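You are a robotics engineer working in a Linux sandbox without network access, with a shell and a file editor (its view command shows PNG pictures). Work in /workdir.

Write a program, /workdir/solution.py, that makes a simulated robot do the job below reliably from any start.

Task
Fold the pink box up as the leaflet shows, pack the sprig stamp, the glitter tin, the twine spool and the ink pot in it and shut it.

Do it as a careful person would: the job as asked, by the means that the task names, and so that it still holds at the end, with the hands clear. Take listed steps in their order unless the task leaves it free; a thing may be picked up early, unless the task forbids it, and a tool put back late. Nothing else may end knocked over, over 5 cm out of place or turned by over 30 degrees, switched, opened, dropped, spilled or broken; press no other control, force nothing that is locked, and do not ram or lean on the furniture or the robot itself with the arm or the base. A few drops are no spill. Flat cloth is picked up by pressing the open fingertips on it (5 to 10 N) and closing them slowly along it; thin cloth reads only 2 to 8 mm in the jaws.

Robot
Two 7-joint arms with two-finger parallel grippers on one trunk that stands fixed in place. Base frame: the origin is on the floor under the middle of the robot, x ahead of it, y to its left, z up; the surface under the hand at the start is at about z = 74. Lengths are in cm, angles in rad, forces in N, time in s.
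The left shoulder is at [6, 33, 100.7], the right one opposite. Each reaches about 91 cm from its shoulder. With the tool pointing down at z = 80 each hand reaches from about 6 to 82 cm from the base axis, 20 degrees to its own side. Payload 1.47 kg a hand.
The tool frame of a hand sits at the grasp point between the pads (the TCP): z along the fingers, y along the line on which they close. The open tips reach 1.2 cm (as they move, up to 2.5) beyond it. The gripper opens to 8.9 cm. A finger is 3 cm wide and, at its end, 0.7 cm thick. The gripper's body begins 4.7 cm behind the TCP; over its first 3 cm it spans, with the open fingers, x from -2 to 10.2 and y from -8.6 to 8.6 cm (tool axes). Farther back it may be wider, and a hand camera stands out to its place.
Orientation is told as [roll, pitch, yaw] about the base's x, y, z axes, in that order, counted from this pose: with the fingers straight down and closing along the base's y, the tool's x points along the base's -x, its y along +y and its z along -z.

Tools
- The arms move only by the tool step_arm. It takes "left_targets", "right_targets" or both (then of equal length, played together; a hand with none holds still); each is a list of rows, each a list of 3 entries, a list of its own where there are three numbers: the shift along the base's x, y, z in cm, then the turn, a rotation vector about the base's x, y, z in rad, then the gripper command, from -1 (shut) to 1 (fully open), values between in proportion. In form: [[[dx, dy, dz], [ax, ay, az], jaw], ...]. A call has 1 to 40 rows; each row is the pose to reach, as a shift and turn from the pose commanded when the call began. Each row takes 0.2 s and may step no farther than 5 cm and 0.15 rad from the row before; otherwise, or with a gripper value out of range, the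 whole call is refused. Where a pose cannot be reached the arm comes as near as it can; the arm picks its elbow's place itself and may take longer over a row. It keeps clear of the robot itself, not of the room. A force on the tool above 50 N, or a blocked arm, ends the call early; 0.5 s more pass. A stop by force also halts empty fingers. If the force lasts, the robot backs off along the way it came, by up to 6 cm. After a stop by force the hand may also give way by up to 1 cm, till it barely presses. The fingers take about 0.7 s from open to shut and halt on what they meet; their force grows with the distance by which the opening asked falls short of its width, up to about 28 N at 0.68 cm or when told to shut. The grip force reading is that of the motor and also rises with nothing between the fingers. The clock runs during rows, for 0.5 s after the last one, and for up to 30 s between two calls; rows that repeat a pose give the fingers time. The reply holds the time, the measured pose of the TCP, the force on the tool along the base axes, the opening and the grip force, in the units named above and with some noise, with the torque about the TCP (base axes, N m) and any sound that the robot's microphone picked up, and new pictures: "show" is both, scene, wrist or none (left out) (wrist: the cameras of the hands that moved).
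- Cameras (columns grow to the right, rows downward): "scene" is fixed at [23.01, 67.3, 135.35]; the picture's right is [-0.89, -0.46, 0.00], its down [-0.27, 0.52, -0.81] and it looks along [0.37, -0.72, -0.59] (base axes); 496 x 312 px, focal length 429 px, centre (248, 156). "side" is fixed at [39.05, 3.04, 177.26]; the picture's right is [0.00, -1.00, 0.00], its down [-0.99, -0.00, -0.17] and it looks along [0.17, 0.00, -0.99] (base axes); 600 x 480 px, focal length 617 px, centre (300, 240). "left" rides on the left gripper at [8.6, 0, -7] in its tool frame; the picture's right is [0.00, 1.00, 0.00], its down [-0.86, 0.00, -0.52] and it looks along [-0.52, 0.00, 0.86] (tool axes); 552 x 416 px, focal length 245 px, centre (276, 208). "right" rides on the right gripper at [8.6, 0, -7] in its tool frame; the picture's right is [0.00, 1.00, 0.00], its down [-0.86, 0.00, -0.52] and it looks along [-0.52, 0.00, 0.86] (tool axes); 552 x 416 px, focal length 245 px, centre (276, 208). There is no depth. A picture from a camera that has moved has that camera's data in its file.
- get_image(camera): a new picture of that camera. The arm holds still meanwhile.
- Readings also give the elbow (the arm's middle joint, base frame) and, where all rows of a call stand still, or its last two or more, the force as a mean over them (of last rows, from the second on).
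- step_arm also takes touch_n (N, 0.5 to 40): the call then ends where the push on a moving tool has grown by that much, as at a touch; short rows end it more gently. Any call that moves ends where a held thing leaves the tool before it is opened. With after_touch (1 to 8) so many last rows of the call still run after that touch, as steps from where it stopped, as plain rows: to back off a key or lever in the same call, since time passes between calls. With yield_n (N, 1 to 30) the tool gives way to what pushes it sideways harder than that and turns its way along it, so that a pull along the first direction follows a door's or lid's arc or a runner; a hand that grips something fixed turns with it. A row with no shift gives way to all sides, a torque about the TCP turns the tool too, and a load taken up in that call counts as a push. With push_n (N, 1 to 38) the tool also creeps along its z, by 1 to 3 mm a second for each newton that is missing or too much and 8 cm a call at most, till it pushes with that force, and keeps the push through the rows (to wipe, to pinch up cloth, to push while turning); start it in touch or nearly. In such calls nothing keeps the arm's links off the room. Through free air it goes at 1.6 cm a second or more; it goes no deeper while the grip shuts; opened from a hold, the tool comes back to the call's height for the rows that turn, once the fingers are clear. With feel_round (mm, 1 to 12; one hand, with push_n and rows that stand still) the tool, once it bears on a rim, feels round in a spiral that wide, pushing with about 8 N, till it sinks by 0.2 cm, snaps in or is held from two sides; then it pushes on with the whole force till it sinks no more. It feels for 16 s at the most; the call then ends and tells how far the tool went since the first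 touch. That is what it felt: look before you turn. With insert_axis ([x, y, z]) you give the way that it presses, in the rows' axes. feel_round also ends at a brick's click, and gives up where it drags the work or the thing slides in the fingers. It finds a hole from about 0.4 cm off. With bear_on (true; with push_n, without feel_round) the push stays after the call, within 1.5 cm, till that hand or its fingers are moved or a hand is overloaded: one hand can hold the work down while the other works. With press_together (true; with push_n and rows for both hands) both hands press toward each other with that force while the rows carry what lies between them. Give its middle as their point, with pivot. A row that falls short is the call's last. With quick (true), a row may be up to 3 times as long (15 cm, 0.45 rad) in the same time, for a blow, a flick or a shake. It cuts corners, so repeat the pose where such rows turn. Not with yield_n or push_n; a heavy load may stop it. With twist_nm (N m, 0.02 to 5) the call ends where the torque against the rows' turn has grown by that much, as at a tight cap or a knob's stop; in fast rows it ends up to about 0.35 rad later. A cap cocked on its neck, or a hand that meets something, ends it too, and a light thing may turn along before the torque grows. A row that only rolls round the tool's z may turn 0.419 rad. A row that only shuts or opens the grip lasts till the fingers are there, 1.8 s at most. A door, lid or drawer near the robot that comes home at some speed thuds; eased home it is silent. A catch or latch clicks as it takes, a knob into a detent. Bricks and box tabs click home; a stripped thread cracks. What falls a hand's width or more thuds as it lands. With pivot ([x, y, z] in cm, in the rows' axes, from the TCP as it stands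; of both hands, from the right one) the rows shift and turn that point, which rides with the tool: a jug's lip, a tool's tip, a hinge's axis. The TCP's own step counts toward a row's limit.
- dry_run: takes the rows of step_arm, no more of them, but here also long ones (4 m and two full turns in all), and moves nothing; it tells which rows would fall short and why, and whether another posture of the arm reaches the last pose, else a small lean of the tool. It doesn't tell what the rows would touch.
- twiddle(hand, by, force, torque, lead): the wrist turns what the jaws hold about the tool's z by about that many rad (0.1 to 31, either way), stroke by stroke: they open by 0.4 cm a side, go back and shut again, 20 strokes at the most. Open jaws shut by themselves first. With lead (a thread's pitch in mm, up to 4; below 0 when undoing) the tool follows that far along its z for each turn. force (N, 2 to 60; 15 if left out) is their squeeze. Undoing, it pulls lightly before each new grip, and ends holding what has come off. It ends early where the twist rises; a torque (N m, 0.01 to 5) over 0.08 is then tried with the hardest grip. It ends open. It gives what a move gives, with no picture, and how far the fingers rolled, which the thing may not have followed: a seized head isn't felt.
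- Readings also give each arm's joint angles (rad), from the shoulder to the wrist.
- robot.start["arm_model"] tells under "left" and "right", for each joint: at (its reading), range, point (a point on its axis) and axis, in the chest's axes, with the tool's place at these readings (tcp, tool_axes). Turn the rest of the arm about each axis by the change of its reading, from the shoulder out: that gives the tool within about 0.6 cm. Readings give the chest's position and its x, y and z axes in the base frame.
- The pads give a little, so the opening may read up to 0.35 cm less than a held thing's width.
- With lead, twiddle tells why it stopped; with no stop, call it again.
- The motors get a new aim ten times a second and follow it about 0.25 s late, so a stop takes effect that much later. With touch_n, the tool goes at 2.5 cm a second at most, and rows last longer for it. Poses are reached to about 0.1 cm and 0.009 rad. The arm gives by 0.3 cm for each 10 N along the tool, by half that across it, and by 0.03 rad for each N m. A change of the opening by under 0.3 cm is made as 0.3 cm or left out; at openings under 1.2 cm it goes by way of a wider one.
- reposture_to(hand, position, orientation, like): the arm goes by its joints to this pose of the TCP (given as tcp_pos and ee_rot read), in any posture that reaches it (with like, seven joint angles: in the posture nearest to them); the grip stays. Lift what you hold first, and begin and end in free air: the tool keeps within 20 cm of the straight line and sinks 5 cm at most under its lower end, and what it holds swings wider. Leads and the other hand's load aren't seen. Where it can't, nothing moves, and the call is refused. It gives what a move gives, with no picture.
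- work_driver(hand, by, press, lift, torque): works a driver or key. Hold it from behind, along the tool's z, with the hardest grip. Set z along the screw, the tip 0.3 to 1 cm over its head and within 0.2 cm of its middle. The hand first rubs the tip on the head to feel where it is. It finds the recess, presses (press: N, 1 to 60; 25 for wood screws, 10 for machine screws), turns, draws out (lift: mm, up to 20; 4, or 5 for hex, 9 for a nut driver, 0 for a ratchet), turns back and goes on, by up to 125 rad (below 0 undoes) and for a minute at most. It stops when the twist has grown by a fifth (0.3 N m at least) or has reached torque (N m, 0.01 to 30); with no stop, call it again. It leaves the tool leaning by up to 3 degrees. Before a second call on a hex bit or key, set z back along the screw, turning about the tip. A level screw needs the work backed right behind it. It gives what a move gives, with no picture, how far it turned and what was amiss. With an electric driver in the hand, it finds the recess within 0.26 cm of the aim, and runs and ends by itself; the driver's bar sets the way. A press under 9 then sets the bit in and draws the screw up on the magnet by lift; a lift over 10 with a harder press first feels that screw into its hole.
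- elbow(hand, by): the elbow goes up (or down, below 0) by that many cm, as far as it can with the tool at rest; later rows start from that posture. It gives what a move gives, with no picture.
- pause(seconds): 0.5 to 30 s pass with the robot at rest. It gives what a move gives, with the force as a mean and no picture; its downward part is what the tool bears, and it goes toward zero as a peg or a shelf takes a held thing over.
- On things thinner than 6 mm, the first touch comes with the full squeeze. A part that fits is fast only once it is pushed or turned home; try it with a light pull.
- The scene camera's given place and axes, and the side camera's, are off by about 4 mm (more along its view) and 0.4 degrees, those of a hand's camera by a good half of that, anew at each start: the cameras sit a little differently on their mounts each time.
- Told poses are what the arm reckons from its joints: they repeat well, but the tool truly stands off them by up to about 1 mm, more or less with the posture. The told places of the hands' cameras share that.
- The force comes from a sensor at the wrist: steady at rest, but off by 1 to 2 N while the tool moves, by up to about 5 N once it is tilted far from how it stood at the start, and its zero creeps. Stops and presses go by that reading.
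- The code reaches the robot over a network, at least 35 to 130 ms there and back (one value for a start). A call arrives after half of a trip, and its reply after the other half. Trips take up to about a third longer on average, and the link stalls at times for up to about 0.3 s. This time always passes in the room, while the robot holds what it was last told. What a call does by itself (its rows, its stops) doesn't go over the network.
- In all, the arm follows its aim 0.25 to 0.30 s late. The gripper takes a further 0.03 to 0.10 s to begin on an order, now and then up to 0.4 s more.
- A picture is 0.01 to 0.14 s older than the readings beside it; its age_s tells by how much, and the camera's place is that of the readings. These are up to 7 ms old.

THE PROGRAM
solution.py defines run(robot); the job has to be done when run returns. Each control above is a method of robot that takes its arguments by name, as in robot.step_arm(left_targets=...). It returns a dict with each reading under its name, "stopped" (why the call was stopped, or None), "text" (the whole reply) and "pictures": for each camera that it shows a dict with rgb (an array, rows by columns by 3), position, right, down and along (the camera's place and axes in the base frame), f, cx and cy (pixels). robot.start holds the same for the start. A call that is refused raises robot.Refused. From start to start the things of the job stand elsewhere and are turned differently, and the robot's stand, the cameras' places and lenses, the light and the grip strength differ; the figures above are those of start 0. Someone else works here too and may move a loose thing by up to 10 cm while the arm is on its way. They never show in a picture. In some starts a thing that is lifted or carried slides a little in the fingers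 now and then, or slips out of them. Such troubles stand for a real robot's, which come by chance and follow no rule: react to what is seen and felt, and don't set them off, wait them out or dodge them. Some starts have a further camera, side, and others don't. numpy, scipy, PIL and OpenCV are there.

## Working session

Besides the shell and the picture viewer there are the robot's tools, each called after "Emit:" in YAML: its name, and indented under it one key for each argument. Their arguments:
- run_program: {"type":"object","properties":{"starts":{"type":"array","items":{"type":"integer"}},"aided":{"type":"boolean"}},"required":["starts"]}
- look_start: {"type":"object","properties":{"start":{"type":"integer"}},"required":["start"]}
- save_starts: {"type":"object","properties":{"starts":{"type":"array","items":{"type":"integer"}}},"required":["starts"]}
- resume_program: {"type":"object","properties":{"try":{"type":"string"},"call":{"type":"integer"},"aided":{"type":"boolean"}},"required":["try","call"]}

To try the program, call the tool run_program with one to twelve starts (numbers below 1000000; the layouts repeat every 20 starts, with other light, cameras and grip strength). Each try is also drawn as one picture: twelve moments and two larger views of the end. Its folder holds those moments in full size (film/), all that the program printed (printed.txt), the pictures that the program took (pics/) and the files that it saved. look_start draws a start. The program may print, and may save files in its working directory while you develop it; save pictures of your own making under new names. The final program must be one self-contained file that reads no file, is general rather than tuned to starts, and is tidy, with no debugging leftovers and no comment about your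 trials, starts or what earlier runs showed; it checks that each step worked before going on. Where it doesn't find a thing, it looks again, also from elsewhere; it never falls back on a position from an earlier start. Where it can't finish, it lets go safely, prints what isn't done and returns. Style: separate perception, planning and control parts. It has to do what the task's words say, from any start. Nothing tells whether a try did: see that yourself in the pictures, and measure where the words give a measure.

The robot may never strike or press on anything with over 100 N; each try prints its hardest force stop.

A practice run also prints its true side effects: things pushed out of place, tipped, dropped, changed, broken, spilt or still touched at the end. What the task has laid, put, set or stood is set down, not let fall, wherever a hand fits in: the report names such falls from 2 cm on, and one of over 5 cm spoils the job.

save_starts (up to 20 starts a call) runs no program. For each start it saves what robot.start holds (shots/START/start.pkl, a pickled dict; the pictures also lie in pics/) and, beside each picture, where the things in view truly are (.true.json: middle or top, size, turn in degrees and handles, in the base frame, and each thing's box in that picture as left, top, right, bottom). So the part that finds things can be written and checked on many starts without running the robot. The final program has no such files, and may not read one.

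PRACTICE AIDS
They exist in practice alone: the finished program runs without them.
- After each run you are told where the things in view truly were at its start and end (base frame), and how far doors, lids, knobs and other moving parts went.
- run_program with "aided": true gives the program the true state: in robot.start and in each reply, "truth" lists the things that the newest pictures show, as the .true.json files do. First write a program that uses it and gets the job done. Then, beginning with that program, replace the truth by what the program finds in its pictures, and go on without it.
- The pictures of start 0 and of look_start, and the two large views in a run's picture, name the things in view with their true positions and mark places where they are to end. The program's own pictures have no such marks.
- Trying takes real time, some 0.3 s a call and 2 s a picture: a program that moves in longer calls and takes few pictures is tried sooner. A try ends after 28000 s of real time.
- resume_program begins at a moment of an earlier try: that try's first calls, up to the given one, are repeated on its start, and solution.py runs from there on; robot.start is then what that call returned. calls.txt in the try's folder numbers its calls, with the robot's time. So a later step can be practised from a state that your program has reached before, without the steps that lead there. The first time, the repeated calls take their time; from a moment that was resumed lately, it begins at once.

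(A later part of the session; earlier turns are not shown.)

Emit:
run_program:
  starts: [3,7,10,15,2,4,5,6,11,13]
  aided: true

```text
start 3: the program ran to its end; ended at 1136 s after 539 calls; force stops 0; side effects: none; picture: runs/065_start3/film.png
truly, at the start (base frame, cm): pink box middle [48.9, 0.7, 74.1], turned 9.0 degrees; sprig stamp middle [74.0, -37.1, 75.1], turned 151.0 degrees; pink box inside top [48.8, 0.9, 74.3], turned 9.0 degrees; glitter tin middle [68.0, 3.6, 75.0], turned -170.0 degrees; twine spool middle [54.7, -28.9, 75.0], turned -58.0 degrees; ink pot middle [71.4, 31.8, 75.0], turned 12.0 degrees; pink box back wall middle [47.2, 11.0, 74.1], turned to -0.0 degrees (shut 90.0, open 0.0); pink box lid middle [45.6, 20.8, 74.1], turned to 0.0 degrees (shut 90.0, open 0.0); pink box left back ear middle [36.5, 9.2, 74.1], turned to 0.0 degrees (shut 90.0, open 0.0); pink box left lid wing middle [35.8, 19.5, 74.1], turned to 0.0 degrees (shut 90.0, open 0.0); pink box right back ear middle [58.0, 12.7, 74.1], turned to 0.0 degrees (shut 90.0, open 0.0); pink box right lid wing middle [55.4, 22.6, 74.1], turned to 0.0 degrees (shut 90.0, open 0.0); pink box left side middle [38.1, -1.0, 74.1], turned to 0.0 degrees (shut 90.0, open 0.0); pink box lid flap middle [44.1, 30.1, 74.1], turned to 0.0 degrees (shut 90.0, open 0.0); pink box right side middle [59.6, 2.4, 74.1], turned to 0.0 degrees (shut 90.0, open 0.0); pink box left front ear middle [39.8, -11.6, 74.1], turned to -0.0 degrees (shut 90.0, open 0.0)
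truly, at the end (base frame, cm): pink box middle [54.5, -6.4, 74.1], turned 0.0 degrees; sprig stamp middle [57.8, -3.6, 75.4], turned 180.0 degrees; pink box inside top [54.5, -6.3, 74.3], turned 0.0 degrees; glitter tin middle [50.8, -3.9, 75.3], turned -123.0 degrees; twine spool middle [50.8, -9.4, 75.3], turned -117.0 degrees; ink pot middle [58.2, -9.6, 75.4], turned 62.0 degrees; pink box wall top middle [54.4, -14.3, 78.7], turned to 89.2 degrees (shut 90.0, open 0.0); pink box left front ear middle [48.6, -14.2, 76.4], turned to 89.6 degrees (shut 90.0, open 0.0); pink box front wall middle [54.4, -14.6, 76.4], turned to 89.3 degrees (shut 90.0, open 0.0); pink box inner wall middle [54.4, -13.9, 76.4], turned to 89.9 degrees (shut 90.0, open 0.0); pink box lid flap middle [54.4, -13.4, 76.2], turned to 84.8 degrees (shut 90.0, open 0.0); pink box left side middle [45.8, -6.4, 76.4], turned to 89.5 degrees (shut 90.0, open 0.0); pink box left lid wing middle [46.4, -5.9, 76.6], turned to 93.7 degrees (shut 90.0, open 0.0); pink box lid middle [54.5, -5.7, 78.3], turned to 94.8 degrees (shut 90.0, open 0.0); pink box right front ear middle [60.3, -14.3, 76.4], turned to 89.6 degrees (shut 90.0, open 0.0); pink box left back ear middle [48.4, 1.5, 76.4], turned to 89.5 degrees (shut 90.0, open 0.0)
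truly, parts that move: pink box back wall turns from 90 (shut) to 0 (open) degrees: -0 at the start, -0.1 to 90.6 on the way, 87.4 at the end; pink box lid turns from 90 (shut) to 0 (open) degrees: 0 at the start, 0 to 94.8 on the way, 94.8 at the end; pink box left back ear turns from 90 (shut) to 0 (open) degrees: 0 at the start, 0 to 152.9 on the way, 89.5 at the end; pink box left lid wing turns from 90 (shut) to 0 (open) degrees: 0 at the start, 0 to 157.8 on the way, 93.7 at the end; pink box right back ear turns from 90 (shut) to 0 (open) degrees: 0 at the start, 0 to 149.5 on the way, 89.5 at the end; pink box right lid wing turns from 90 (shut) to 0 (open) degrees: 0 at the start, 0 to 150.8 on the way, 89.7 at the end; pink box left side turns from 90 (shut) to 0 (open) degrees: 0 at the start, 0 to 92.2 on the way, 89.5 at the end; pink box lid flap turns from 90 (shut) to 0 (open) degrees: 0 at the start, 0 to 113.6 on the way, 84.8 at the end
Could not raise the sides and roll the front wall in yet: the fingers did not close on the front wall
The box is folded, packed and shut.
end call 539 t 1136 views 107

start 7: the program ran to its end; ended at 957 s after 474 calls; force stops 0; side effects: none; picture: runs/065_start7/film.png
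truly, at the start (base frame, cm): pink box middle [39.0, -2.5, 74.1], turned 173.0 degrees; sprig stamp middle [56.5, 0.8, 75.1], turned 175.0 degrees; pink box inside top [39.0, -2.7, 74.3], turned 173.0 degrees; glitter tin middle [60.8, 34.0, 75.0], turned -115.0 degrees; twine spool middle [52.6, -20.1, 75.0], turned 68.0 degrees; ink pot middle [45.7, 31.7, 75.0], turned 129.0 degrees; pink box inner wall middle [41.0, 12.9, 74.1], turned to 0.0 degrees (shut 90.0, open 0.0); pink box wall top middle [40.6, 10.4, 74.1], turned to -0.0 degrees (shut 90.0, open 0.0); pink box front wall middle [40.3, 7.8, 74.1], turned to -0.0 degrees (shut 90.0, open 0.0); pink box left front ear middle [51.2, 6.7, 74.1], turned to -0.0 degrees (shut 90.0, open 0.0); pink box back wall middle [37.7, -12.8, 74.1], turned to -0.0 degrees (shut 90.0, open 0.0); pink box right front ear middle [29.5, 9.5, 74.1], turned to -0.0 degrees (shut 90.0, open 0.0); pink box right back ear middle [26.9, -11.4, 74.1], turned to 0.0 degrees (shut 90.0, open 0.0); pink box lid middle [36.5, -22.7, 74.1], turned to 0.0 degrees (shut 90.0, open 0.0); pink box left back ear middle [48.5, -14.2, 74.1], turned to 0.0 degrees (shut 90.0, open 0.0); pink box right side middle [28.2, -1.1, 74.1], turned to 0.0 degrees (shut 90.0, open 0.0)
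truly, at the end (base frame, cm): pink box middle [40.4, 8.0, 74.1], turned 178.0 degrees; sprig stamp middle [43.9, 4.5, 75.4], turned 178.0 degrees; pink box inside top [40.4, 7.8, 74.3], turned 178.0 degrees; glitter tin middle [36.6, 4.8, 75.3], turned -73.0 degrees; twine spool middle [36.9, 10.9, 75.3], turned 1.0 degrees; ink pot middle [44.2, 10.7, 75.4], turned -180.0 degrees; pink box wall top middle [40.8, 15.9, 78.7], turned to 87.7 degrees (shut 90.0, open 0.0); pink box front wall middle [40.8, 16.2, 76.4], turned to 89.3 degrees (shut 90.0, open 0.0); pink box inner wall middle [40.7, 15.5, 76.5], turned to 91.4 degrees (shut 90.0, open 0.0); pink box right front ear middle [34.9, 16.1, 76.4], turned to 89.6 degrees (shut 90.0, open 0.0); pink box lid flap middle [40.7, 15.0, 76.3], turned to 84.8 degrees (shut 90.0, open 0.0); pink box left front ear middle [46.6, 15.6, 76.4], turned to 89.6 degrees (shut 90.0, open 0.0); pink box lid middle [40.4, 7.3, 78.4], turned to 94.8 degrees (shut 90.0, open 0.0); pink box right lid wing middle [32.3, 7.9, 76.6], turned to 91.4 degrees (shut 90.0, open 0.0); pink box right side middle [31.8, 8.4, 76.4], turned to 89.5 degrees (shut 90.0, open 0.0); pink box left lid wing middle [48.5, 7.2, 76.6], turned to 92.9 degrees (shut 90.0, open 0.0)
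truly, parts that move: pink box inner wall turns from 90 (shut) to 0 (open) degrees: 0 at the start, -1.5 to 111 on the way, 91.4 at the end; pink box wall top turns from 90 (shut) to 0 (open) degrees: -0 at the start, -0 to 94 on the way, 87.7 at the end; pink box front wall turns from 90 (shut) to 0 (open) degrees: -0 at the start, -0 to 90.5 on the way, 89.3 at the end; pink box left front ear turns from 90 (shut) to 0 (open) degrees: -0 at the start, -0 to 151.1 on the way, 89.6 at the end; pink box back wall turns from 90 (shut) to 0 (open) degrees: -0 at the start, -0.1 to 90.6 on the way, 87.4 at the end; pink box right front ear turns from 90 (shut) to 0 (open) degrees: -0 at the start, -0 to 151.6 on the way, 89.6 at the end; pink box right back ear turns from 90 (shut) to 0 (open) degrees: 0 at the start, 0 to 149.6 on the way, 89.5 at the end; pink box lid turns from 90 (shut) to 0 (open) degrees: 0 at the start, -0.7 to 94.8 on the way, 94.8 at the end
The box is folded, packed and shut.
end call 474 t 957 views 92

start 10: the program ran to its end; ended at 1095 s after 596 calls; force stops 0; side effects: none; picture: runs/065_start10/film.png
truly, at the start (base frame, cm): pink box middle [56.8, 12.9, 74.1], turned -177.0 degrees; sprig stamp middle [67.4, -38.0, 75.1], turned -50.0 degrees; pink box inside top [56.8, 12.7, 74.3], turned -177.0 degrees; glitter tin middle [60.8, 41.2, 75.0], turned -101.0 degrees; twine spool middle [68.7, -28.4, 75.0], turned -7.0 degrees; ink pot middle [93.1, 31.7, 75.0], turned -117.0 degrees; pink box right lid wing middle [48.1, -8.3, 74.1], turned to 0.0 degrees (shut 90.0, open 0.0); pink box lid flap middle [58.5, -16.8, 74.1], turned to 0.0 degrees (shut 90.0, open 0.0); pink box lid middle [58.0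, -7.4, 74.1], turned to 0.0 degrees (shut 90.0, open 0.0); pink box right back ear middle [46.5, 1.9, 74.1], turned to 0.0 degrees (shut 90.0, open 0.0); pink box back wall middle [57.4, 2.5, 74.1], turned to -0.0 degrees (shut 90.0, open 0.0); pink box right front ear middle [45.2, 22.9, 74.1], turned to -0.0 degrees (shut 90.0, open 0.0); pink box left lid wing middle [67.9, -7.1, 74.1], turned to 0.0 degrees (shut 90.0, open 0.0); pink box right side middle [45.9, 12.2, 74.1], turned to 0.0 degrees (shut 90.0, open 0.0); pink box wall top middle [56.0, 25.9, 74.1], turned to -0.0 degrees (shut 90.0, open 0.0); pink box front wall middle [56.1, 23.3, 74.1], turned to -0.0 degrees (shut 90.0, open 0.0)
truly, at the end (base frame, cm): pink box middle [60.6, 5.2, 74.1], turned 179.0 degrees; sprig stamp middle [64.0, 2.1, 75.4], turned -2.0 degrees; pink box inside top [60.6, 5.0, 74.3], turned 179.0 degrees; glitter tin middle [57.0, 2.1, 75.3], turned -52.0 degrees; twine spool middle [57.0, 8.2, 75.3], turned -60.0 degrees; ink pot middle [64.6, 7.8, 75.4], turned -60.0 degrees; pink box right front ear middle [55.0, 13.2, 76.4], turned to 89.6 degrees (shut 90.0, open 0.0); pink box wall top middle [60.8, 13.1, 78.7], turned to 90.4 degrees (shut 90.0, open 0.0); pink box right side middle [52.0, 5.4, 76.4], turned to 89.5 degrees (shut 90.0, open 0.0); pink box front wall middle [60.8, 13.4, 76.4], turned to 89.3 degrees (shut 90.0, open 0.0); pink box right lid wing middle [52.5, 4.9, 76.6], turned to 91.9 degrees (shut 90.0, open 0.0); pink box inner wall middle [60.8, 12.7, 76.4], turned to 88.7 degrees (shut 90.0, open 0.0); pink box lid flap middle [60.8, 12.2, 76.2], turned to 85.0 degrees (shut 90.0, open 0.0); pink box right back ear middle [54.3, -2.5,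 76.4], turned to 89.7 degrees (shut 90.0, open 0.0); pink box lid middle [60.6, 4.5, 78.4], turned to 94.7 degrees (shut 90.0, open 0.0)
truly, parts that move: pink box right lid wing turns from 90 (shut) to 0 (open) degrees: 0 at the start, 0 to 154.5 on the way, 91.9 at the end; pink box lid flap turns from 90 (shut) to 0 (open) degrees: 0 at the start, 0 to 121.8 on the way, 85 at the end; pink box lid turns from 90 (shut) to 0 (open) degrees: 0 at the start, -0.7 to 94.7 on the way, 94.7 at the end; pink box right back ear turns from 90 (shut) to 0 (open) degrees: 0 at the start, 0 to 151.1 on the way, 89.7 at the end; pink box back wall turns from 90 (shut) to 0 (open) degrees: -0 at the start, -0.2 to 90.6 on the way, 87.5 at the end; pink box right front ear turns from 90 (shut) to 0 (open) degrees: -0 at the start, -0 to 150.9 on the way, 89.6 at the end; pink box left lid wing turns from 90 (shut) to 0 (open) degrees: 0 at the start, 0 to 154.4 on the way, 91.8 at the end; pink box right side turns from 90 (shut) to 0 (open) degrees: 0 at the start, 0 to 92 on the way, 89.5 at the end
The box is folded, packed and shut.
end call 596 t 1095 views 123

start 15: the program ran to its end; ended at 1001 s after 473 calls; force stops 0; side effects: none; picture: runs/065_start15/film.png
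truly, at the start (base frame, cm): pink box middle [43.3, -9.5, 74.1], turned -15.0 degrees; sprig stamp middle [73.8, -35.5, 75.1], turned 130.0 degrees; pink box inside top [43.4, -9.3, 74.3], turned -15.0 degrees; glitter tin middle [65.5, 24.0, 75.0], turned 121.0 degrees; twine spool middle [40.3, -34.8, 75.0], turned 122.0 degrees; ink pot middle [34.9, 27.0, 75.0], turned 45.0 degrees; pink box right front ear middle [51.1, -22.6, 74.1], turned to -0.0 degrees (shut 90.0, open 0.0); pink box inner wall middle [39.3, -24.5, 74.1], turned to 0.0 degrees (shut 90.0, open 0.0); pink box wall top middle [40.0, -22.1, 74.1], turned to -0.0 degrees (shut 90.0, open 0.0); pink box front wall middle [40.7, -19.6, 74.1], turned to -0.0 degrees (shut 90.0, open 0.0); pink box right side middle [53.9, -12.3, 74.1], turned to 0.0 degrees (shut 90.0, open 0.0); pink box left front ear middle [30.1, -17.0, 74.1], turned to -0.0 degrees (shut 90.0, open 0.0); pink box left lid wing middle [39.0, 13.0, 74.1], turned to 0.0 degrees (shut 90.0, open 0.0); pink box left side middle [32.8, -6.7, 74.1], turned to 0.0 degrees (shut 90.0, open 0.0); pink box left back ear middle [35.5, 3.3, 74.1], turned to 0.0 degrees (shut 90.0, open 0.0); pink box lid middle [48.5, 10.2, 74.1], turned to 0.0 degrees (shut 90.0, open 0.0)
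truly, at the end (base frame, cm): pink box middle [50.1, -20.1, 74.1], turned 49.0 degrees; sprig stamp middle [73.8, -35.5, 75.1], turned 130.0 degrees; pink box inside top [50.0, -20.0, 74.3], turned 49.0 degrees; glitter tin middle [29.3, -7.0, 75.0], turned 160.0 degrees; twine spool middle [48.5, -23.5, 75.3], turned 112.0 degrees; ink pot middle [33.6, 36.8, 75.1], turned 45.0 degrees; pink box left lid wing middle [32.7, -15.7, 84.0], turned to 92.1 degrees (shut 90.0, open 0.0); pink box lid flap middle [32.8, -4.9, 89.5], turned to 29.5 degrees (shut 90.0, open 0.0); pink box lid middle [37.3, -8.9, 82.5], turned to 0.3 degrees (shut 90.0, open 0.0); pink box left side middle [44.4, -26.7, 76.4], turned to 88.8 degrees (shut 90.0, open 0.0); pink box left back ear middle [40.1, -19.6, 76.4], turned to 89.3 degrees (shut 90.0, open 0.0); pink box wall top middle [56.0, -25.3, 78.7], turned to 84.1 degrees (shut 90.0, open 0.0); pink box right lid wing middle [43.4, -3.4, 84.0], turned to 91.9 degrees (shut 90.0, open 0.0); pink box left front ear middle [52.1, -29.7, 76.5], turned to 89.6 degrees (shut 90.0, open 0.0); pink box back wall middle [42.7, -13.6, 75.7], turned to 43.4 degrees (shut 90.0, open 0.0); pink box inner wall middle [55.7, -25.0, 76.5], turned to 95.0 degrees (shut 90.0, open 0.0)
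truly, parts that move: pink box right front ear turns from 90 (shut) to 0 (open) degrees: -0 at the start, -0 to 151.4 on the way, 89.6 at the end; pink box inner wall turns from 90 (shut) to 0 (open) degrees: 0 at the start, -1.5 to 114.5 on the way, 95 at the end; pink box wall top turns from 90 (shut) to 0 (open) degrees: -0 at the start, -0 to 93.8 on the way, 84.1 at the end; pink box front wall turns from 90 (shut) to 0 (open) degrees: -0 at the start, -0 to 90.5 on the way, 89.4 at the end; pink box right side turns from 90 (shut) to 0 (open) degrees: 0 at the start, 0 to 92 on the way, 88.8 at the end; pink box left front ear turns from 90 (shut) to 0 (open) degrees: -0 at the start, -0 to 150.9 on the way, 89.6 at the end; pink box left lid wing turns from 90 (shut) to 0 (open) degrees: 0 at the start, 0 to 154.3 on the way, 92.1 at the end; pink box left side turns from 90 (shut) to 0 (open) degrees: 0 at the start, 0 to 92 on the way, 88.8 at the end
Could not fold the wings and the flap up yet: the near wing does not come up
Could not pack the items yet: the box is not where it was
Could not pack the items yet: no grasp reaches the glitter tin
Could not pack the items yet: no grasp reaches the glitter tin
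Could not pack the items yet: no grasp reaches the glitter tin
end call 473 t 1001 views 99

start 2: the program ran to its end; ended at 1089 s after 522 calls; force stops 0; side effects: none; picture: runs/065_start2/film.png
truly, at the start (base frame, cm): pink box middle [45.3, 9.8, 74.1], turned -165.0 degrees; sprig stamp middle [57.6, -39.5, 75.1], turned 161.0 degrees; pink box inside top [45.4, 9.6, 74.3], turned -165.0 degrees; glitter tin middle [73.2, 34.6, 75.0], turned -118.0 degrees; twine spool middle [66.6, -26.3, 75.0], turned -157.0 degrees; ink pot middle [49.7, 40.0, 75.0], turned -156.0 degrees; pink box right lid wing middle [41.2, -12.7, 74.1], turned to 0.0 degrees (shut 90.0, open 0.0); pink box lid middle [50.7, -9.8, 74.1], turned to 0.0 degrees (shut 90.0, open 0.0); pink box back wall middle [48.1, -0.3, 74.1], turned to -0.0 degrees (shut 90.0, open 0.0); pink box right back ear middle [37.5, -3.1, 74.1], turned to 0.0 degrees (shut 90.0, open 0.0); pink box lid flap middle [53.2, -18.9, 74.1], turned to 0.0 degrees (shut 90.0, open 0.0); pink box left lid wing middle [60.3, -7.5, 74.1], turned to 0.0 degrees (shut 90.0, open 0.0); pink box left back ear middle [58.5, 2.7, 74.1], turned to 0.0 degrees (shut 90.0, open 0.0); pink box right side middle [34.8, 6.9, 74.1], turned to 0.0 degrees (shut 90.0, open 0.0); pink box front wall middle [42.6, 19.8, 74.1], turned to -0.0 degrees (shut 90.0, open 0.0); pink box wall top middle [41.9, 22.3, 74.1], turned to -0.0 degrees (shut 90.0, open 0.0)
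truly, at the end (base frame, cm): pink box middle [45.3, 14.9, 74.1], turned 174.0 degrees; sprig stamp middle [48.6, 12.3, 75.4], turned 173.0 degrees; pink box inside top [45.3, 14.7, 74.3], turned 174.0 degrees; glitter tin middle [42.0, 16.9, 75.3], turned -69.0 degrees; twine spool middle [42.2, 20.7, 75.3], turned 129.0 degrees; ink pot middle [49.9, 19.8, 75.4], turned -112.0 degrees; pink box lid flap middle [44.5, 7.4, 94.3], turned to 21.0 degrees (shut 90.0, open 0.0); pink box right lid wing middle [36.3, 7.9, 85.2], turned to 91.3 degrees (shut 90.0, open 0.0); pink box wall top middle [46.2, 22.7, 78.7], turned to 87.0 degrees (shut 90.0, open 0.0); pink box lid middle [44.3, 5.2, 85.2], turned to 48.4 degrees (shut 90.0, open 0.0); pink box right front ear middle [40.4, 23.3, 76.5], turned to 89.6 degrees (shut 90.0, open 0.0); pink box front wall middle [46.2, 23.0, 76.4], turned to 89.3 degrees (shut 90.0, open 0.0); pink box inner wall middle [46.1, 22.3, 76.5], turned to 92.1 degrees (shut 90.0, open 0.0); pink box left lid wing middle [52.6, 6.1, 85.2], turned to 90.3 degrees (shut 90.0, open 0.0); pink box right side middle [36.7, 15.8, 76.4], turned to 89.0 degrees (shut 90.0, open 0.0); pink box left front ear middle [51.9, 22.0, 76.5], turned to 89.6 degrees (shut 90.0, open 0.0)
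truly, parts that move: pink box right lid wing turns from 90 (shut) to 0 (open) degrees: 0 at the start, 0 to 155.5 on the way, 91.3 at the end; pink box lid turns from 90 (shut) to 0 (open) degrees: 0 at the start, -0.8 to 87.4 on the way, 48.4 at the end; pink box back wall turns from 90 (shut) to 0 (open) degrees: -0 at the start, -0.1 to 90.6 on the way, 51.3 at the end; pink box right back ear turns from 90 (shut) to 0 (open) degrees: 0 at the start, 0 to 149.2 on the way, 88.9 at the end; pink box lid flap turns from 90 (shut) to 0 (open) degrees: 0 at the start, 0 to 55.1 on the way, 21 at the end; pink box left lid wing turns from 90 (shut) to 0 (open) degrees: 0 at the start, 0 to 152.2 on the way, 90.3 at the end; pink box left back ear turns from 90 (shut) to 0 (open) degrees: 0 at the start, 0 to 149.1 on the way, 88.8 at the end; pink box right side turns from 90 (shut) to 0 (open) degrees: 0 at the start, 0 to 92 on the way, 89 at the end
Could not shut the lid yet: the box is not where it was
Could not shut the lid yet: the box is not where it was
Could not shut the lid yet: the box is not where it was
Could not shut the lid yet: the box is not where it was
Not done: shut the lid
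end call 522 t 1088 views 117

start 4: the program ran to its end; ended at 1076 s after 540 calls; force stops 1, the hardest at 50 N; side effects: none; picture: runs/065_start4/film.png
truly, at the start (base frame, cm): pink box middle [46.2, 12.5, 74.1], turned 180.0 degrees; sprig stamp middle [50.7, -25.9, 75.1], turned -114.0 degrees; pink box inside top [46.2, 12.3, 74.3], turned 180.0 degrees; glitter tin middle [54.2, 34.6, 75.0], turned 50.0 degrees; twine spool middle [60.2, -28.7, 75.0], turned -69.0 degrees; ink pot middle [51.9, 42.0, 75.0], turned 142.0 degrees; pink box inner wall middle [46.3, 28.0, 74.1], turned to 0.0 degrees (shut 90.0, open 0.0); pink box wall top middle [46.3, 25.5, 74.1], turned to -0.0 degrees (shut 90.0, open 0.0); pink box front wall middle [46.3, 22.9, 74.1], turned to -0.0 degrees (shut 90.0, open 0.0); pink box right lid wing middle [36.1, -8.1, 74.1], turned to 0.0 degrees (shut 90.0, open 0.0); pink box lid middle [46.1, -7.8, 74.1], turned to 0.0 degrees (shut 90.0, open 0.0); pink box right front ear middle [35.4, 23.2, 74.1], turned to -0.0 degrees (shut 90.0, open 0.0); pink box left front ear middle [57.2, 23.1, 74.1], turned to -0.0 degrees (shut 90.0, open 0.0); pink box lid flap middle [46.0, -17.3, 74.1], turned to 0.0 degrees (shut 90.0, open 0.0); pink box right back ear middle [35.2, 2.2, 74.1], turned to 0.0 degrees (shut 90.0, open 0.0); pink box back wall middle [46.1, 2.1, 74.1], turned to -0.0 degrees (shut 90.0, open 0.0)
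truly, at the end (base frame, cm): pink box middle [50.7, 13.7, 74.1], turned 178.0 degrees; sprig stamp middle [53.9, 10.5, 75.4], turned 177.0 degrees; pink box inside top [50.7, 13.5, 74.3], turned 178.0 degrees; glitter tin middle [47.2, 15.4, 75.3], turned 61.0 degrees; twine spool middle [47.1, 19.3, 75.3], turned -125.0 degrees; ink pot middle [54.9, 18.9, 75.4], turned -173.0 degrees; pink box lid flap middle [50.4, 6.4, 94.1], turned to 33.1 degrees (shut 90.0, open 0.0); pink box right lid wing middle [42.3, 5.9, 85.2], turned to 92.2 degrees (shut 90.0, open 0.0); pink box wall top middle [50.9, 21.5, 78.7], turned to 87.9 degrees (shut 90.0, open 0.0); pink box right front ear middle [45.1, 21.7, 76.4], turned to 89.6 degrees (shut 90.0, open 0.0); pink box lid middle [50.4, 3.9, 85.2], turned to 47.9 degrees (shut 90.0, open 0.0); pink box front wall middle [51.0, 21.8, 76.4], turned to 89.3 degrees (shut 90.0, open 0.0); pink box inner wall middle [50.9, 21.1, 76.5], turned to 91.2 degrees (shut 90.0, open 0.0); pink box right side middle [42.0, 14.0, 76.4], turned to 89.0 degrees (shut 90.0, open 0.0); pink box left lid wing middle [58.6, 5.4, 85.2], turned to 91.2 degrees (shut 90.0, open 0.0); pink box left front ear middle [56.8, 21.3, 76.4], turned to 89.6 degrees (shut 90.0, open 0.0)
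truly, parts that move: pink box inner wall turns from 90 (shut) to 0 (open) degrees: 0 at the start, -1.4 to 111.9 on the way, 91.2 at the end; pink box wall top turns from 90 (shut) to 0 (open) degrees: -0 at the start, -0 to 94 on the way, 87.9 at the end; pink box front wall turns from 90 (shut) to 0 (open) degrees: -0 at the start, -0 to 90.7 on the way, 89.3 at the end; pink box right lid wing turns from 90 (shut) to 0 (open) degrees: 0 at the start, 0 to 155.5 on the way, 92.2 at the end; pink box lid turns from 90 (shut) to 0 (open) degrees: 0 at the start, -0.9 to 87 on the way, 47.9 at the end; pink box right front ear turns from 90 (shut) to 0 (open) degrees: -0 at the start, -0 to 149.7 on the way, 89.6 at the end; pink box left front ear turns from 90 (shut) to 0 (open) degrees: -0 at the start, -0 to 149.8 on the way, 89.6 at the end; pink box lid flap turns from 90 (shut) to 0 (open) degrees: 0 at the start, 0 to 83.3 on the way, 33.1 at the end
Could not raise the sides and roll the front wall in yet: a side has got away
Could not pack the items yet: the fingers did not close on the twine spool
Could not shut the lid yet: the box is not where it was
Could not shut the lid yet: stopped in row 4 (right hand): the force on the tool passed its limit at 50 N (the readings are from after the stop); the commanded pose is now the measured one
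Could not shut the lid yet: the box is not where it was
end call 540 t 1076 views 116

start 5: the program ran to its end; ended at 882 s after 447 calls; force stops 0; side effects: none; picture: runs/065_start5/film.png
truly, at the start (base frame, cm): pink box middle [51.8, 15.5, 74.1], turned -179.0 degrees; sprig stamp middle [55.8, -28.5, 75.1], turned -11.0 degrees; pink box inside top [51.8, 15.3, 74.3], turned -179.0 degrees; glitter tin middle [77.4, 23.5, 75.0], turned 177.0 degrees; twine spool middle [73.5, -31.7, 75.0], turned -19.0 degrees; ink pot middle [59.2, 40.3, 75.0], turned -58.0 degrees; pink box right lid wing middle [42.4, -5.4, 74.1], turned to 0.0 degrees (shut 90.0, open 0.0); pink box lid middle [52.3, -4.8, 74.1], turned to 0.0 degrees (shut 90.0, open 0.0); pink box lid flap middle [52.5, -14.3, 74.1], turned to 0.0 degrees (shut 90.0, open 0.0); pink box right back ear middle [41.2, 4.9, 74.1], turned to 0.0 degrees (shut 90.0, open 0.0); pink box back wall middle [52.1, 5.0, 74.1], turned to -0.0 degrees (shut 90.0, open 0.0); pink box left lid wing middle [62.2, -4.9, 74.1], turned to 0.0 degrees (shut 90.0, open 0.0); pink box right front ear middle [40.7, 25.9, 74.1], turned to -0.0 degrees (shut 90.0, open 0.0); pink box left back ear middle [62.9, 5.4, 74.1], turned to 0.0 degrees (shut 90.0, open 0.0); pink box right side middle [40.9, 15.2, 74.1], turned to 0.0 degrees (shut 90.0, open 0.0); pink box front wall middle [51.6, 25.9, 74.1], turned to -0.0 degrees (shut 90.0, open 0.0)
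truly, at the end (base frame, cm): pink box middle [49.9, 7.4, 74.1], turned 177.0 degrees; sprig stamp middle [53.1, 4.7, 75.4], turned -3.0 degrees; pink box inside top [49.9, 7.3, 74.3], turned 177.0 degrees; twine spool middle [46.5, 10.6, 75.3], turned -53.0 degrees; pink box wall top middle [50.4, 15.3, 78.7], turned to 86.8 degrees (shut 90.0, open 0.0); pink box right front ear middle [44.6, 15.6, 76.4], turned to 89.6 degrees (shut 90.0, open 0.0); pink box front wall middle [50.4, 15.6, 76.4], turned to 89.4 degrees (shut 90.0, open 0.0); pink box inner wall middle [50.3, 14.9, 76.5], turned to 92.2 degrees (shut 90.0, open 0.0); pink box lid flap middle [50.3, 14.5, 76.3], turned to 84.9 degrees (shut 90.0, open 0.0); pink box right side middle [41.3, 7.9, 76.4], turned to 89.5 degrees (shut 90.0, open 0.0); pink box right lid wing middle [41.8, 7.4, 76.6], turned to 91.7 degrees (shut 90.0, open 0.0); pink box lid middle [49.9, 6.7, 78.4], turned to 94.7 degrees (shut 90.0, open 0.0); pink box left lid wing middle [58.0, 6.5, 76.6], turned to 92.1 degrees (shut 90.0, open 0.0); pink box right back ear middle [43.4, -0.1, 76.4], turned to 89.4 degrees (shut 90.0, open 0.0); pink box left side middle [58.6, 7.0, 76.4], turned to 89.5 degrees (shut 90.0, open 0.0); pink box back wall middle [49.5, -0.8, 76.4], turned to 87.4 degrees (shut 90.0, open 0.0)
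truly, parts that move: pink box right lid wing turns from 90 (shut) to 0 (open) degrees: 0 at the start, 0 to 154.2 on the way, 91.7 at the end; pink box lid turns from 90 (shut) to 0 (open) degrees: 0 at the start, -0.7 to 94.7 on the way, 94.7 at the end; pink box lid flap turns from 90 (shut) to 0 (open) degrees: 0 at the start, 0 to 116.8 on the way, 84.9 at the end; pink box right back ear turns from 90 (shut) to 0 (open) degrees: 0 at the start, 0 to 150.1 on the way, 89.4 at the end; pink box back wall turns from 90 (shut) to 0 (open) degrees: -0 at the start, -0.1 to 90.6 on the way, 87.4 at the end; pink box left lid wing turns from 90 (shut) to 0 (open) degrees: 0 at the start, 0 to 155 on the way, 92.1 at the end; pink box right front ear turns from 90 (shut) to 0 (open) degrees: -0 at the start, -0 to 151.5 on the way, 89.6 at the end; pink box left back ear turns from 90 (shut) to 0 (open) degrees: 0 at the start, 0 to 151.4 on the way, 89.4 at the end
The box is folded, packed and shut.
end call 447 t 882 views 89

start 6: the program ran to its end; ended at 996 s after 504 calls; force stops 0; side effects: none; picture: runs/065_start6/film.png
truly, at the start (base frame, cm): pink box middle [43.4, 7.6, 74.1], turned 167.0 degrees; sprig stamp middle [51.2, -28.5, 75.1], turned -169.0 degrees; pink box inside top [43.4, 7.4, 74.3], turned 167.0 degrees; glitter tin middle [33.1, 27.0, 75.0], turned 172.0 degrees; twine spool middle [58.2, -26.9, 75.0], turned -92.0 degrees; ink pot middle [66.3, 33.3, 75.0], turned -145.0 degrees; pink box left lid wing middle [48.3, -14.8, 74.1], turned to 0.0 degrees (shut 90.0, open 0.0); pink box lid middle [38.7, -12.2, 74.1], turned to 0.0 degrees (shut 90.0, open 0.0); pink box left back ear middle [51.6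, -5.0, 74.1], turned to 0.0 degrees (shut 90.0, open 0.0); pink box back wall middle [41.0, -2.6, 74.1], turned to -0.0 degrees (shut 90.0, open 0.0); pink box lid flap middle [36.5, -21.4, 74.1], turned to 0.0 degrees (shut 90.0, open 0.0); pink box inner wall middle [47.1, 22.7, 74.1], turned to 0.0 degrees (shut 90.0, open 0.0); pink box wall top middle [46.5, 20.2, 74.1], turned to -0.0 degrees (shut 90.0, open 0.0); pink box front wall middle [45.9, 17.7, 74.1], turned to -0.0 degrees (shut 90.0, open 0.0); pink box right lid wing middle [29.0, -10.2, 74.1], turned to 0.0 degrees (shut 90.0, open 0.0); pink box left front ear middle [56.5, 15.4, 74.1], turned to -0.0 degrees (shut 90.0, open 0.0)
truly, at the end (base frame, cm): pink box middle [45.9, 8.6, 74.1], turned 180.0 degrees; sprig stamp middle [49.6, 5.9, 75.4], turned -180.0 degrees; pink box inside top [45.9, 8.4, 74.3], turned 180.0 degrees; glitter tin middle [42.1, 5.4, 75.3], turned -130.0 degrees; twine spool middle [42.5, 11.7, 75.3], turned -155.0 degrees; ink pot middle [49.3, 11.5, 75.4], turned -84.0 degrees; pink box wall top middle [46.0, 16.5, 78.7], turned to 87.0 degrees (shut 90.0, open 0.0); pink box right front ear middle [40.2, 16.5, 76.4], turned to 89.6 degrees (shut 90.0, open 0.0); pink box front wall middle [46.0, 16.8, 76.4], turned to 89.4 degrees (shut 90.0, open 0.0); pink box inner wall middle [46.0, 16.1, 76.5], turned to 92.1 degrees (shut 90.0, open 0.0); pink box lid flap middle [46.0, 15.6, 76.3], turned to 84.8 degrees (shut 90.0, open 0.0); pink box left front ear middle [51.8, 16.4, 76.4], turned to 89.6 degrees (shut 90.0, open 0.0); pink box lid middle [45.9, 7.9, 78.4], turned to 94.8 degrees (shut 90.0, open 0.0); pink box right side middle [37.3, 8.6, 76.4],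 turned to 89.5 degrees (shut 90.0, open 0.0); pink box right lid wing middle [37.9, 8.1, 76.6], turned to 95.9 degrees (shut 90.0, open 0.0); pink box left lid wing middle [54.2, 8.1, 76.6], turned to 89.0 degrees (shut 90.0, open 0.0)
truly, parts that move: pink box left lid wing turns from 90 (shut) to 0 (open) degrees: 0 at the start, 0 to 149.3 on the way, 89 at the end; pink box lid turns from 90 (shut) to 0 (open) degrees: 0 at the start, -0.9 to 94.8 on the way, 94.8 at the end; pink box left back ear turns from 90 (shut) to 0 (open) degrees: 0 at the start, 0 to 150.6 on the way, 89.5 at the end; pink box back wall turns from 90 (shut) to 0 (open) degrees: -0 at the start, -0.1 to 90.6 on the way, 87.4 at the end; pink box lid flap turns from 90 (shut) to 0 (open) degrees: 0 at the start, 0 to 115.2 on the way, 84.8 at the end; pink box inner wall turns from 90 (shut) to 0 (open) degrees: 0 at the start, -1.5 to 113.4 on the way, 92.1 at the end; pink box wall top turns from 90 (shut) to 0 (open) degrees: -0 at the start, -0.4 to 93.8 on the way, 87 at the end; pink box front wall turns from 90 (shut) to 0 (open) degrees: -0 at the start, -0 to 90.6 on the way, 89.4 at the end
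Could not lay the blank square yet: stopped in row 3 (right hand): the held thing left the tool; the commanded pose is now the measured one
Could not shut the lid yet: the lid has not stayed shut
The box is folded, packed and shut.
end call 504 t 996 views 102

start 11: the program ran to its end; ended at 1022 s after 495 calls; force stops 0; side effects: none; picture: runs/065_start11/film.png
truly, at the start (base frame, cm): pink box middle [52.7, 14.3, 74.1], turned -164.0 degrees; sprig stamp middle [50.0, -22.8, 75.1], turned 147.0 degrees; pink box inside top [52.8, 14.2, 74.3], turned -164.0 degrees; glitter tin middle [67.6, 40.5, 75.0], turned 143.0 degrees; twine spool middle [59.0, -23.0, 75.0], turned -32.0 degrees; ink pot middle [69.3, 21.2, 75.0], turned -35.0 degrees; pink box right lid wing middle [48.8, -8.2, 74.1], turned to 0.0 degrees (shut 90.0, open 0.0); pink box right front ear middle [39.3, 21.6, 74.1], turned to -0.0 degrees (shut 90.0, open 0.0); pink box right back ear middle [45.1, 1.4, 74.1], turned to 0.0 degrees (shut 90.0, open 0.0); pink box lid flap middle [60.9, -14.3, 74.1], turned to 0.0 degrees (shut 90.0, open 0.0); pink box lid middle [58.3, -5.2, 74.1], turned to 0.0 degrees (shut 90.0, open 0.0); pink box inner wall middle [48.4, 29.3, 74.1], turned to 0.0 degrees (shut 90.0, open 0.0); pink box wall top middle [49.1, 26.8, 74.1], turned to -0.0 degrees (shut 90.0, open 0.0); pink box front wall middle [49.8, 24.3, 74.1], turned to -0.0 degrees (shut 90.0, open 0.0); pink box right side middle [42.2, 11.3, 74.1], turned to 0.0 degrees (shut 90.0, open 0.0); pink box back wall middle [55.6, 4.3, 74.1], turned to -0.0 degrees (shut 90.0, open 0.0)
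truly, at the end (base frame, cm): pink box middle [55.7, 4.4, 74.1], turned 179.0 degrees; sprig stamp middle [58.9, 1.4, 75.4], turned 178.0 degrees; pink box inside top [55.7, 4.2, 74.3], turned 179.0 degrees; glitter tin middle [52.0, 1.3, 75.3], turned -165.0 degrees; ink pot middle [59.5, 7.2, 75.4], turned 14.0 degrees; pink box right front ear middle [50.1, 12.4, 76.4], turned to 89.6 degrees (shut 90.0, open 0.0); pink box wall top middle [55.9, 12.2, 78.7], turned to 86.3 degrees (shut 90.0, open 0.0); pink box front wall middle [55.9, 12.6, 76.4], turned to 89.4 degrees (shut 90.0, open 0.0); pink box inner wall middle [55.9, 11.9, 76.5], turned to 92.8 degrees (shut 90.0, open 0.0); pink box lid flap middle [55.9, 11.4, 76.3], turned to 85.5 degrees (shut 90.0, open 0.0); pink box right side middle [47.1, 4.6, 76.4], turned to 89.5 degrees (shut 90.0, open 0.0); pink box right lid wing middle [47.6, 4.1, 76.6], turned to 92.3 degrees (shut 90.0, open 0.0); pink box right back ear middle [49.4, -3.3, 76.4], turned to 90.1 degrees (shut 90.0, open 0.0); pink box lid middle [55.7, 3.7, 78.4], turned to 94.3 degrees (shut 90.0, open 0.0); pink box left front ear middle [61.7, 12.1, 76.4], turned to 89.6 degrees (shut 90.0, open 0.0); pink box back wall middle [55.5, -3.9, 76.4], turned to 87.8 degrees (shut 90.0, open 0.0)
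truly, parts that move: pink box right lid wing turns from 90 (shut) to 0 (open) degrees: 0 at the start, 0 to 155.3 on the way, 92.3 at the end; pink box right front ear turns from 90 (shut) to 0 (open) degrees: -0 at the start, -0 to 151.1 on the way, 89.6 at the end; pink box right back ear turns from 90 (shut) to 0 (open) degrees: 0 at the start, 0 to 151.6 on the way, 90.1 at the end; pink box lid flap turns from 90 (shut) to 0 (open) degrees: 0 at the start, 0 to 120.6 on the way, 85.5 at the end; pink box lid turns from 90 (shut) to 0 (open) degrees: 0 at the start, -0.7 to 94.3 on the way, 94.3 at the end; pink box inner wall turns from 90 (shut) to 0 (open) degrees: 0 at the start, -1.6 to 116.2 on the way, 92.8 at the end; pink box wall top turns from 90 (shut) to 0 (open) degrees: -0 at the start, -0.6 to 94 on the way, 86.3 at the end; pink box front wall turns from 90 (shut) to 0 (open) degrees: -0 at the start, -0 to 90.5 on the way, 89.4 at the end
The box is folded, packed and shut.
end call 495 t 1022 views 96

start 13: the program ran to its end; ended at 1098 s after 585 calls; force stops 0; side effects: none; picture: runs/065_start13/film.png
truly, at the start (base frame, cm): pink box middle [59.0, 4.8, 74.1], turned 144.0 degrees; sprig stamp middle [65.7, -34.3, 75.1], turned -86.0 degrees; pink box inside top [58.9, 4.6, 74.3], turned 144.0 degrees; glitter tin middle [80.9, 36.6, 75.0], turned 85.0 degrees; twine spool middle [77.8, -20.0, 75.0], turned 135.0 degrees; ink pot middle [54.8, 32.2, 75.0], turned 10.0 degrees; pink box lid flap middle [41.4, -19.2, 74.1], turned to 0.0 degrees (shut 90.0, open 0.0); pink box lid middle [47.0, -11.6, 74.1], turned to -0.0 degrees (shut 90.0, open 0.0); pink box right side middle [50.2, 11.2, 74.1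], turned to 0.0 degrees (shut 90.0, open 0.0); pink box right lid wing middle [38.8, -6.0, 74.1], turned to 0.0 degrees (shut 90.0, open 0.0); pink box left lid wing middle [54.8, -17.7, 74.1], turned to 0.0 degrees (shut 90.0, open 0.0); pink box right front ear middle [56.5, 19.8, 74.1], turned to -0.0 degrees (shut 90.0, open 0.0); pink box back wall middle [52.8, -3.6, 74.1], turned to -0.0 degrees (shut 90.0, open 0.0); pink box right back ear middle [44.1, 2.9, 74.1], turned to 0.0 degrees (shut 90.0, open 0.0); pink box left back ear middle [61.6, -10.0, 74.1], turned to 0.0 degrees (shut 90.0, open 0.0); pink box front wall middle [65.2, 13.2, 74.1], turned to -0.0 degrees (shut 90.0, open 0.0)
truly, at the end (base frame, cm): pink box middle [59.4, 4.9, 74.1], turned 180.0 degrees; sprig stamp middle [62.7, 2.1, 75.4], turned 179.0 degrees; pink box inside top [59.4, 4.8, 74.3], turned 180.0 degrees; twine spool middle [55.6, 7.8, 75.3], turned 81.0 degrees; pink box right front ear middle [53.6, 12.8, 76.4], turned to 89.6 degrees (shut 90.0, open 0.0); pink box wall top middle [59.4, 12.8, 78.7], turned to 84.8 degrees (shut 90.0, open 0.0); pink box front wall middle [59.4, 13.1, 76.4], turned to 89.4 degrees (shut 90.0, open 0.0); pink box inner wall middle [59.4, 12.4, 76.5], turned to 94.2 degrees (shut 90.0, open 0.0); pink box right side middle [50.7, 5.0, 76.4], turned to 89.5 degrees (shut 90.0, open 0.0); pink box lid flap middle [59.4, 12.0, 76.2], turned to 84.8 degrees (shut 90.0, open 0.0); pink box right lid wing middle [51.3, 4.5, 76.6], turned to 92.7 degrees (shut 90.0, open 0.0); pink box lid middle [59.4, 4.2, 78.3], turned to 94.9 degrees (shut 90.0, open 0.0); pink box left front ear middle [65.2, 12.8, 76.4], turned to 89.6 degrees (shut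 90.0, open 0.0)
truly, parts that move: pink box lid flap turns from 90 (shut) to 0 (open) degrees: 0 at the start, 0 to 115.7 on the way, 84.8 at the end; pink box lid turns from 90 (shut) to 0 (open) degrees: -0 at the start, -0.8 to 94.9 on the way, 94.9 at the end; pink box right side turns from 90 (shut) to 0 (open) degrees: 0 at the start, 0 to 92 on the way, 89.5 at the end; pink box right lid wing turns from 90 (shut) to 0 (open) degrees: 0 at the start, 0 to 156 on the way, 92.7 at the end; pink box left lid wing turns from 90 (shut) to 0 (open) degrees: 0 at the start, 0 to 153.5 on the way, 91.2 at the end; pink box right front ear turns from 90 (shut) to 0 (open) degrees: -0 at the start, -0 to 150.8 on the way, 89.6 at the end; pink box back wall turns from 90 (shut) to 0 (open) degrees: -0 at the start, -0.2 to 90.6 on the way, 87.5 at the end; pink box right back ear turns from 90 (shut) to 0 (open) degrees: 0 at the start, 0 to 151.5 on the way, 89.8 at the end
The box is folded, packed and shut.
end call 585 t 1098 views 110
```

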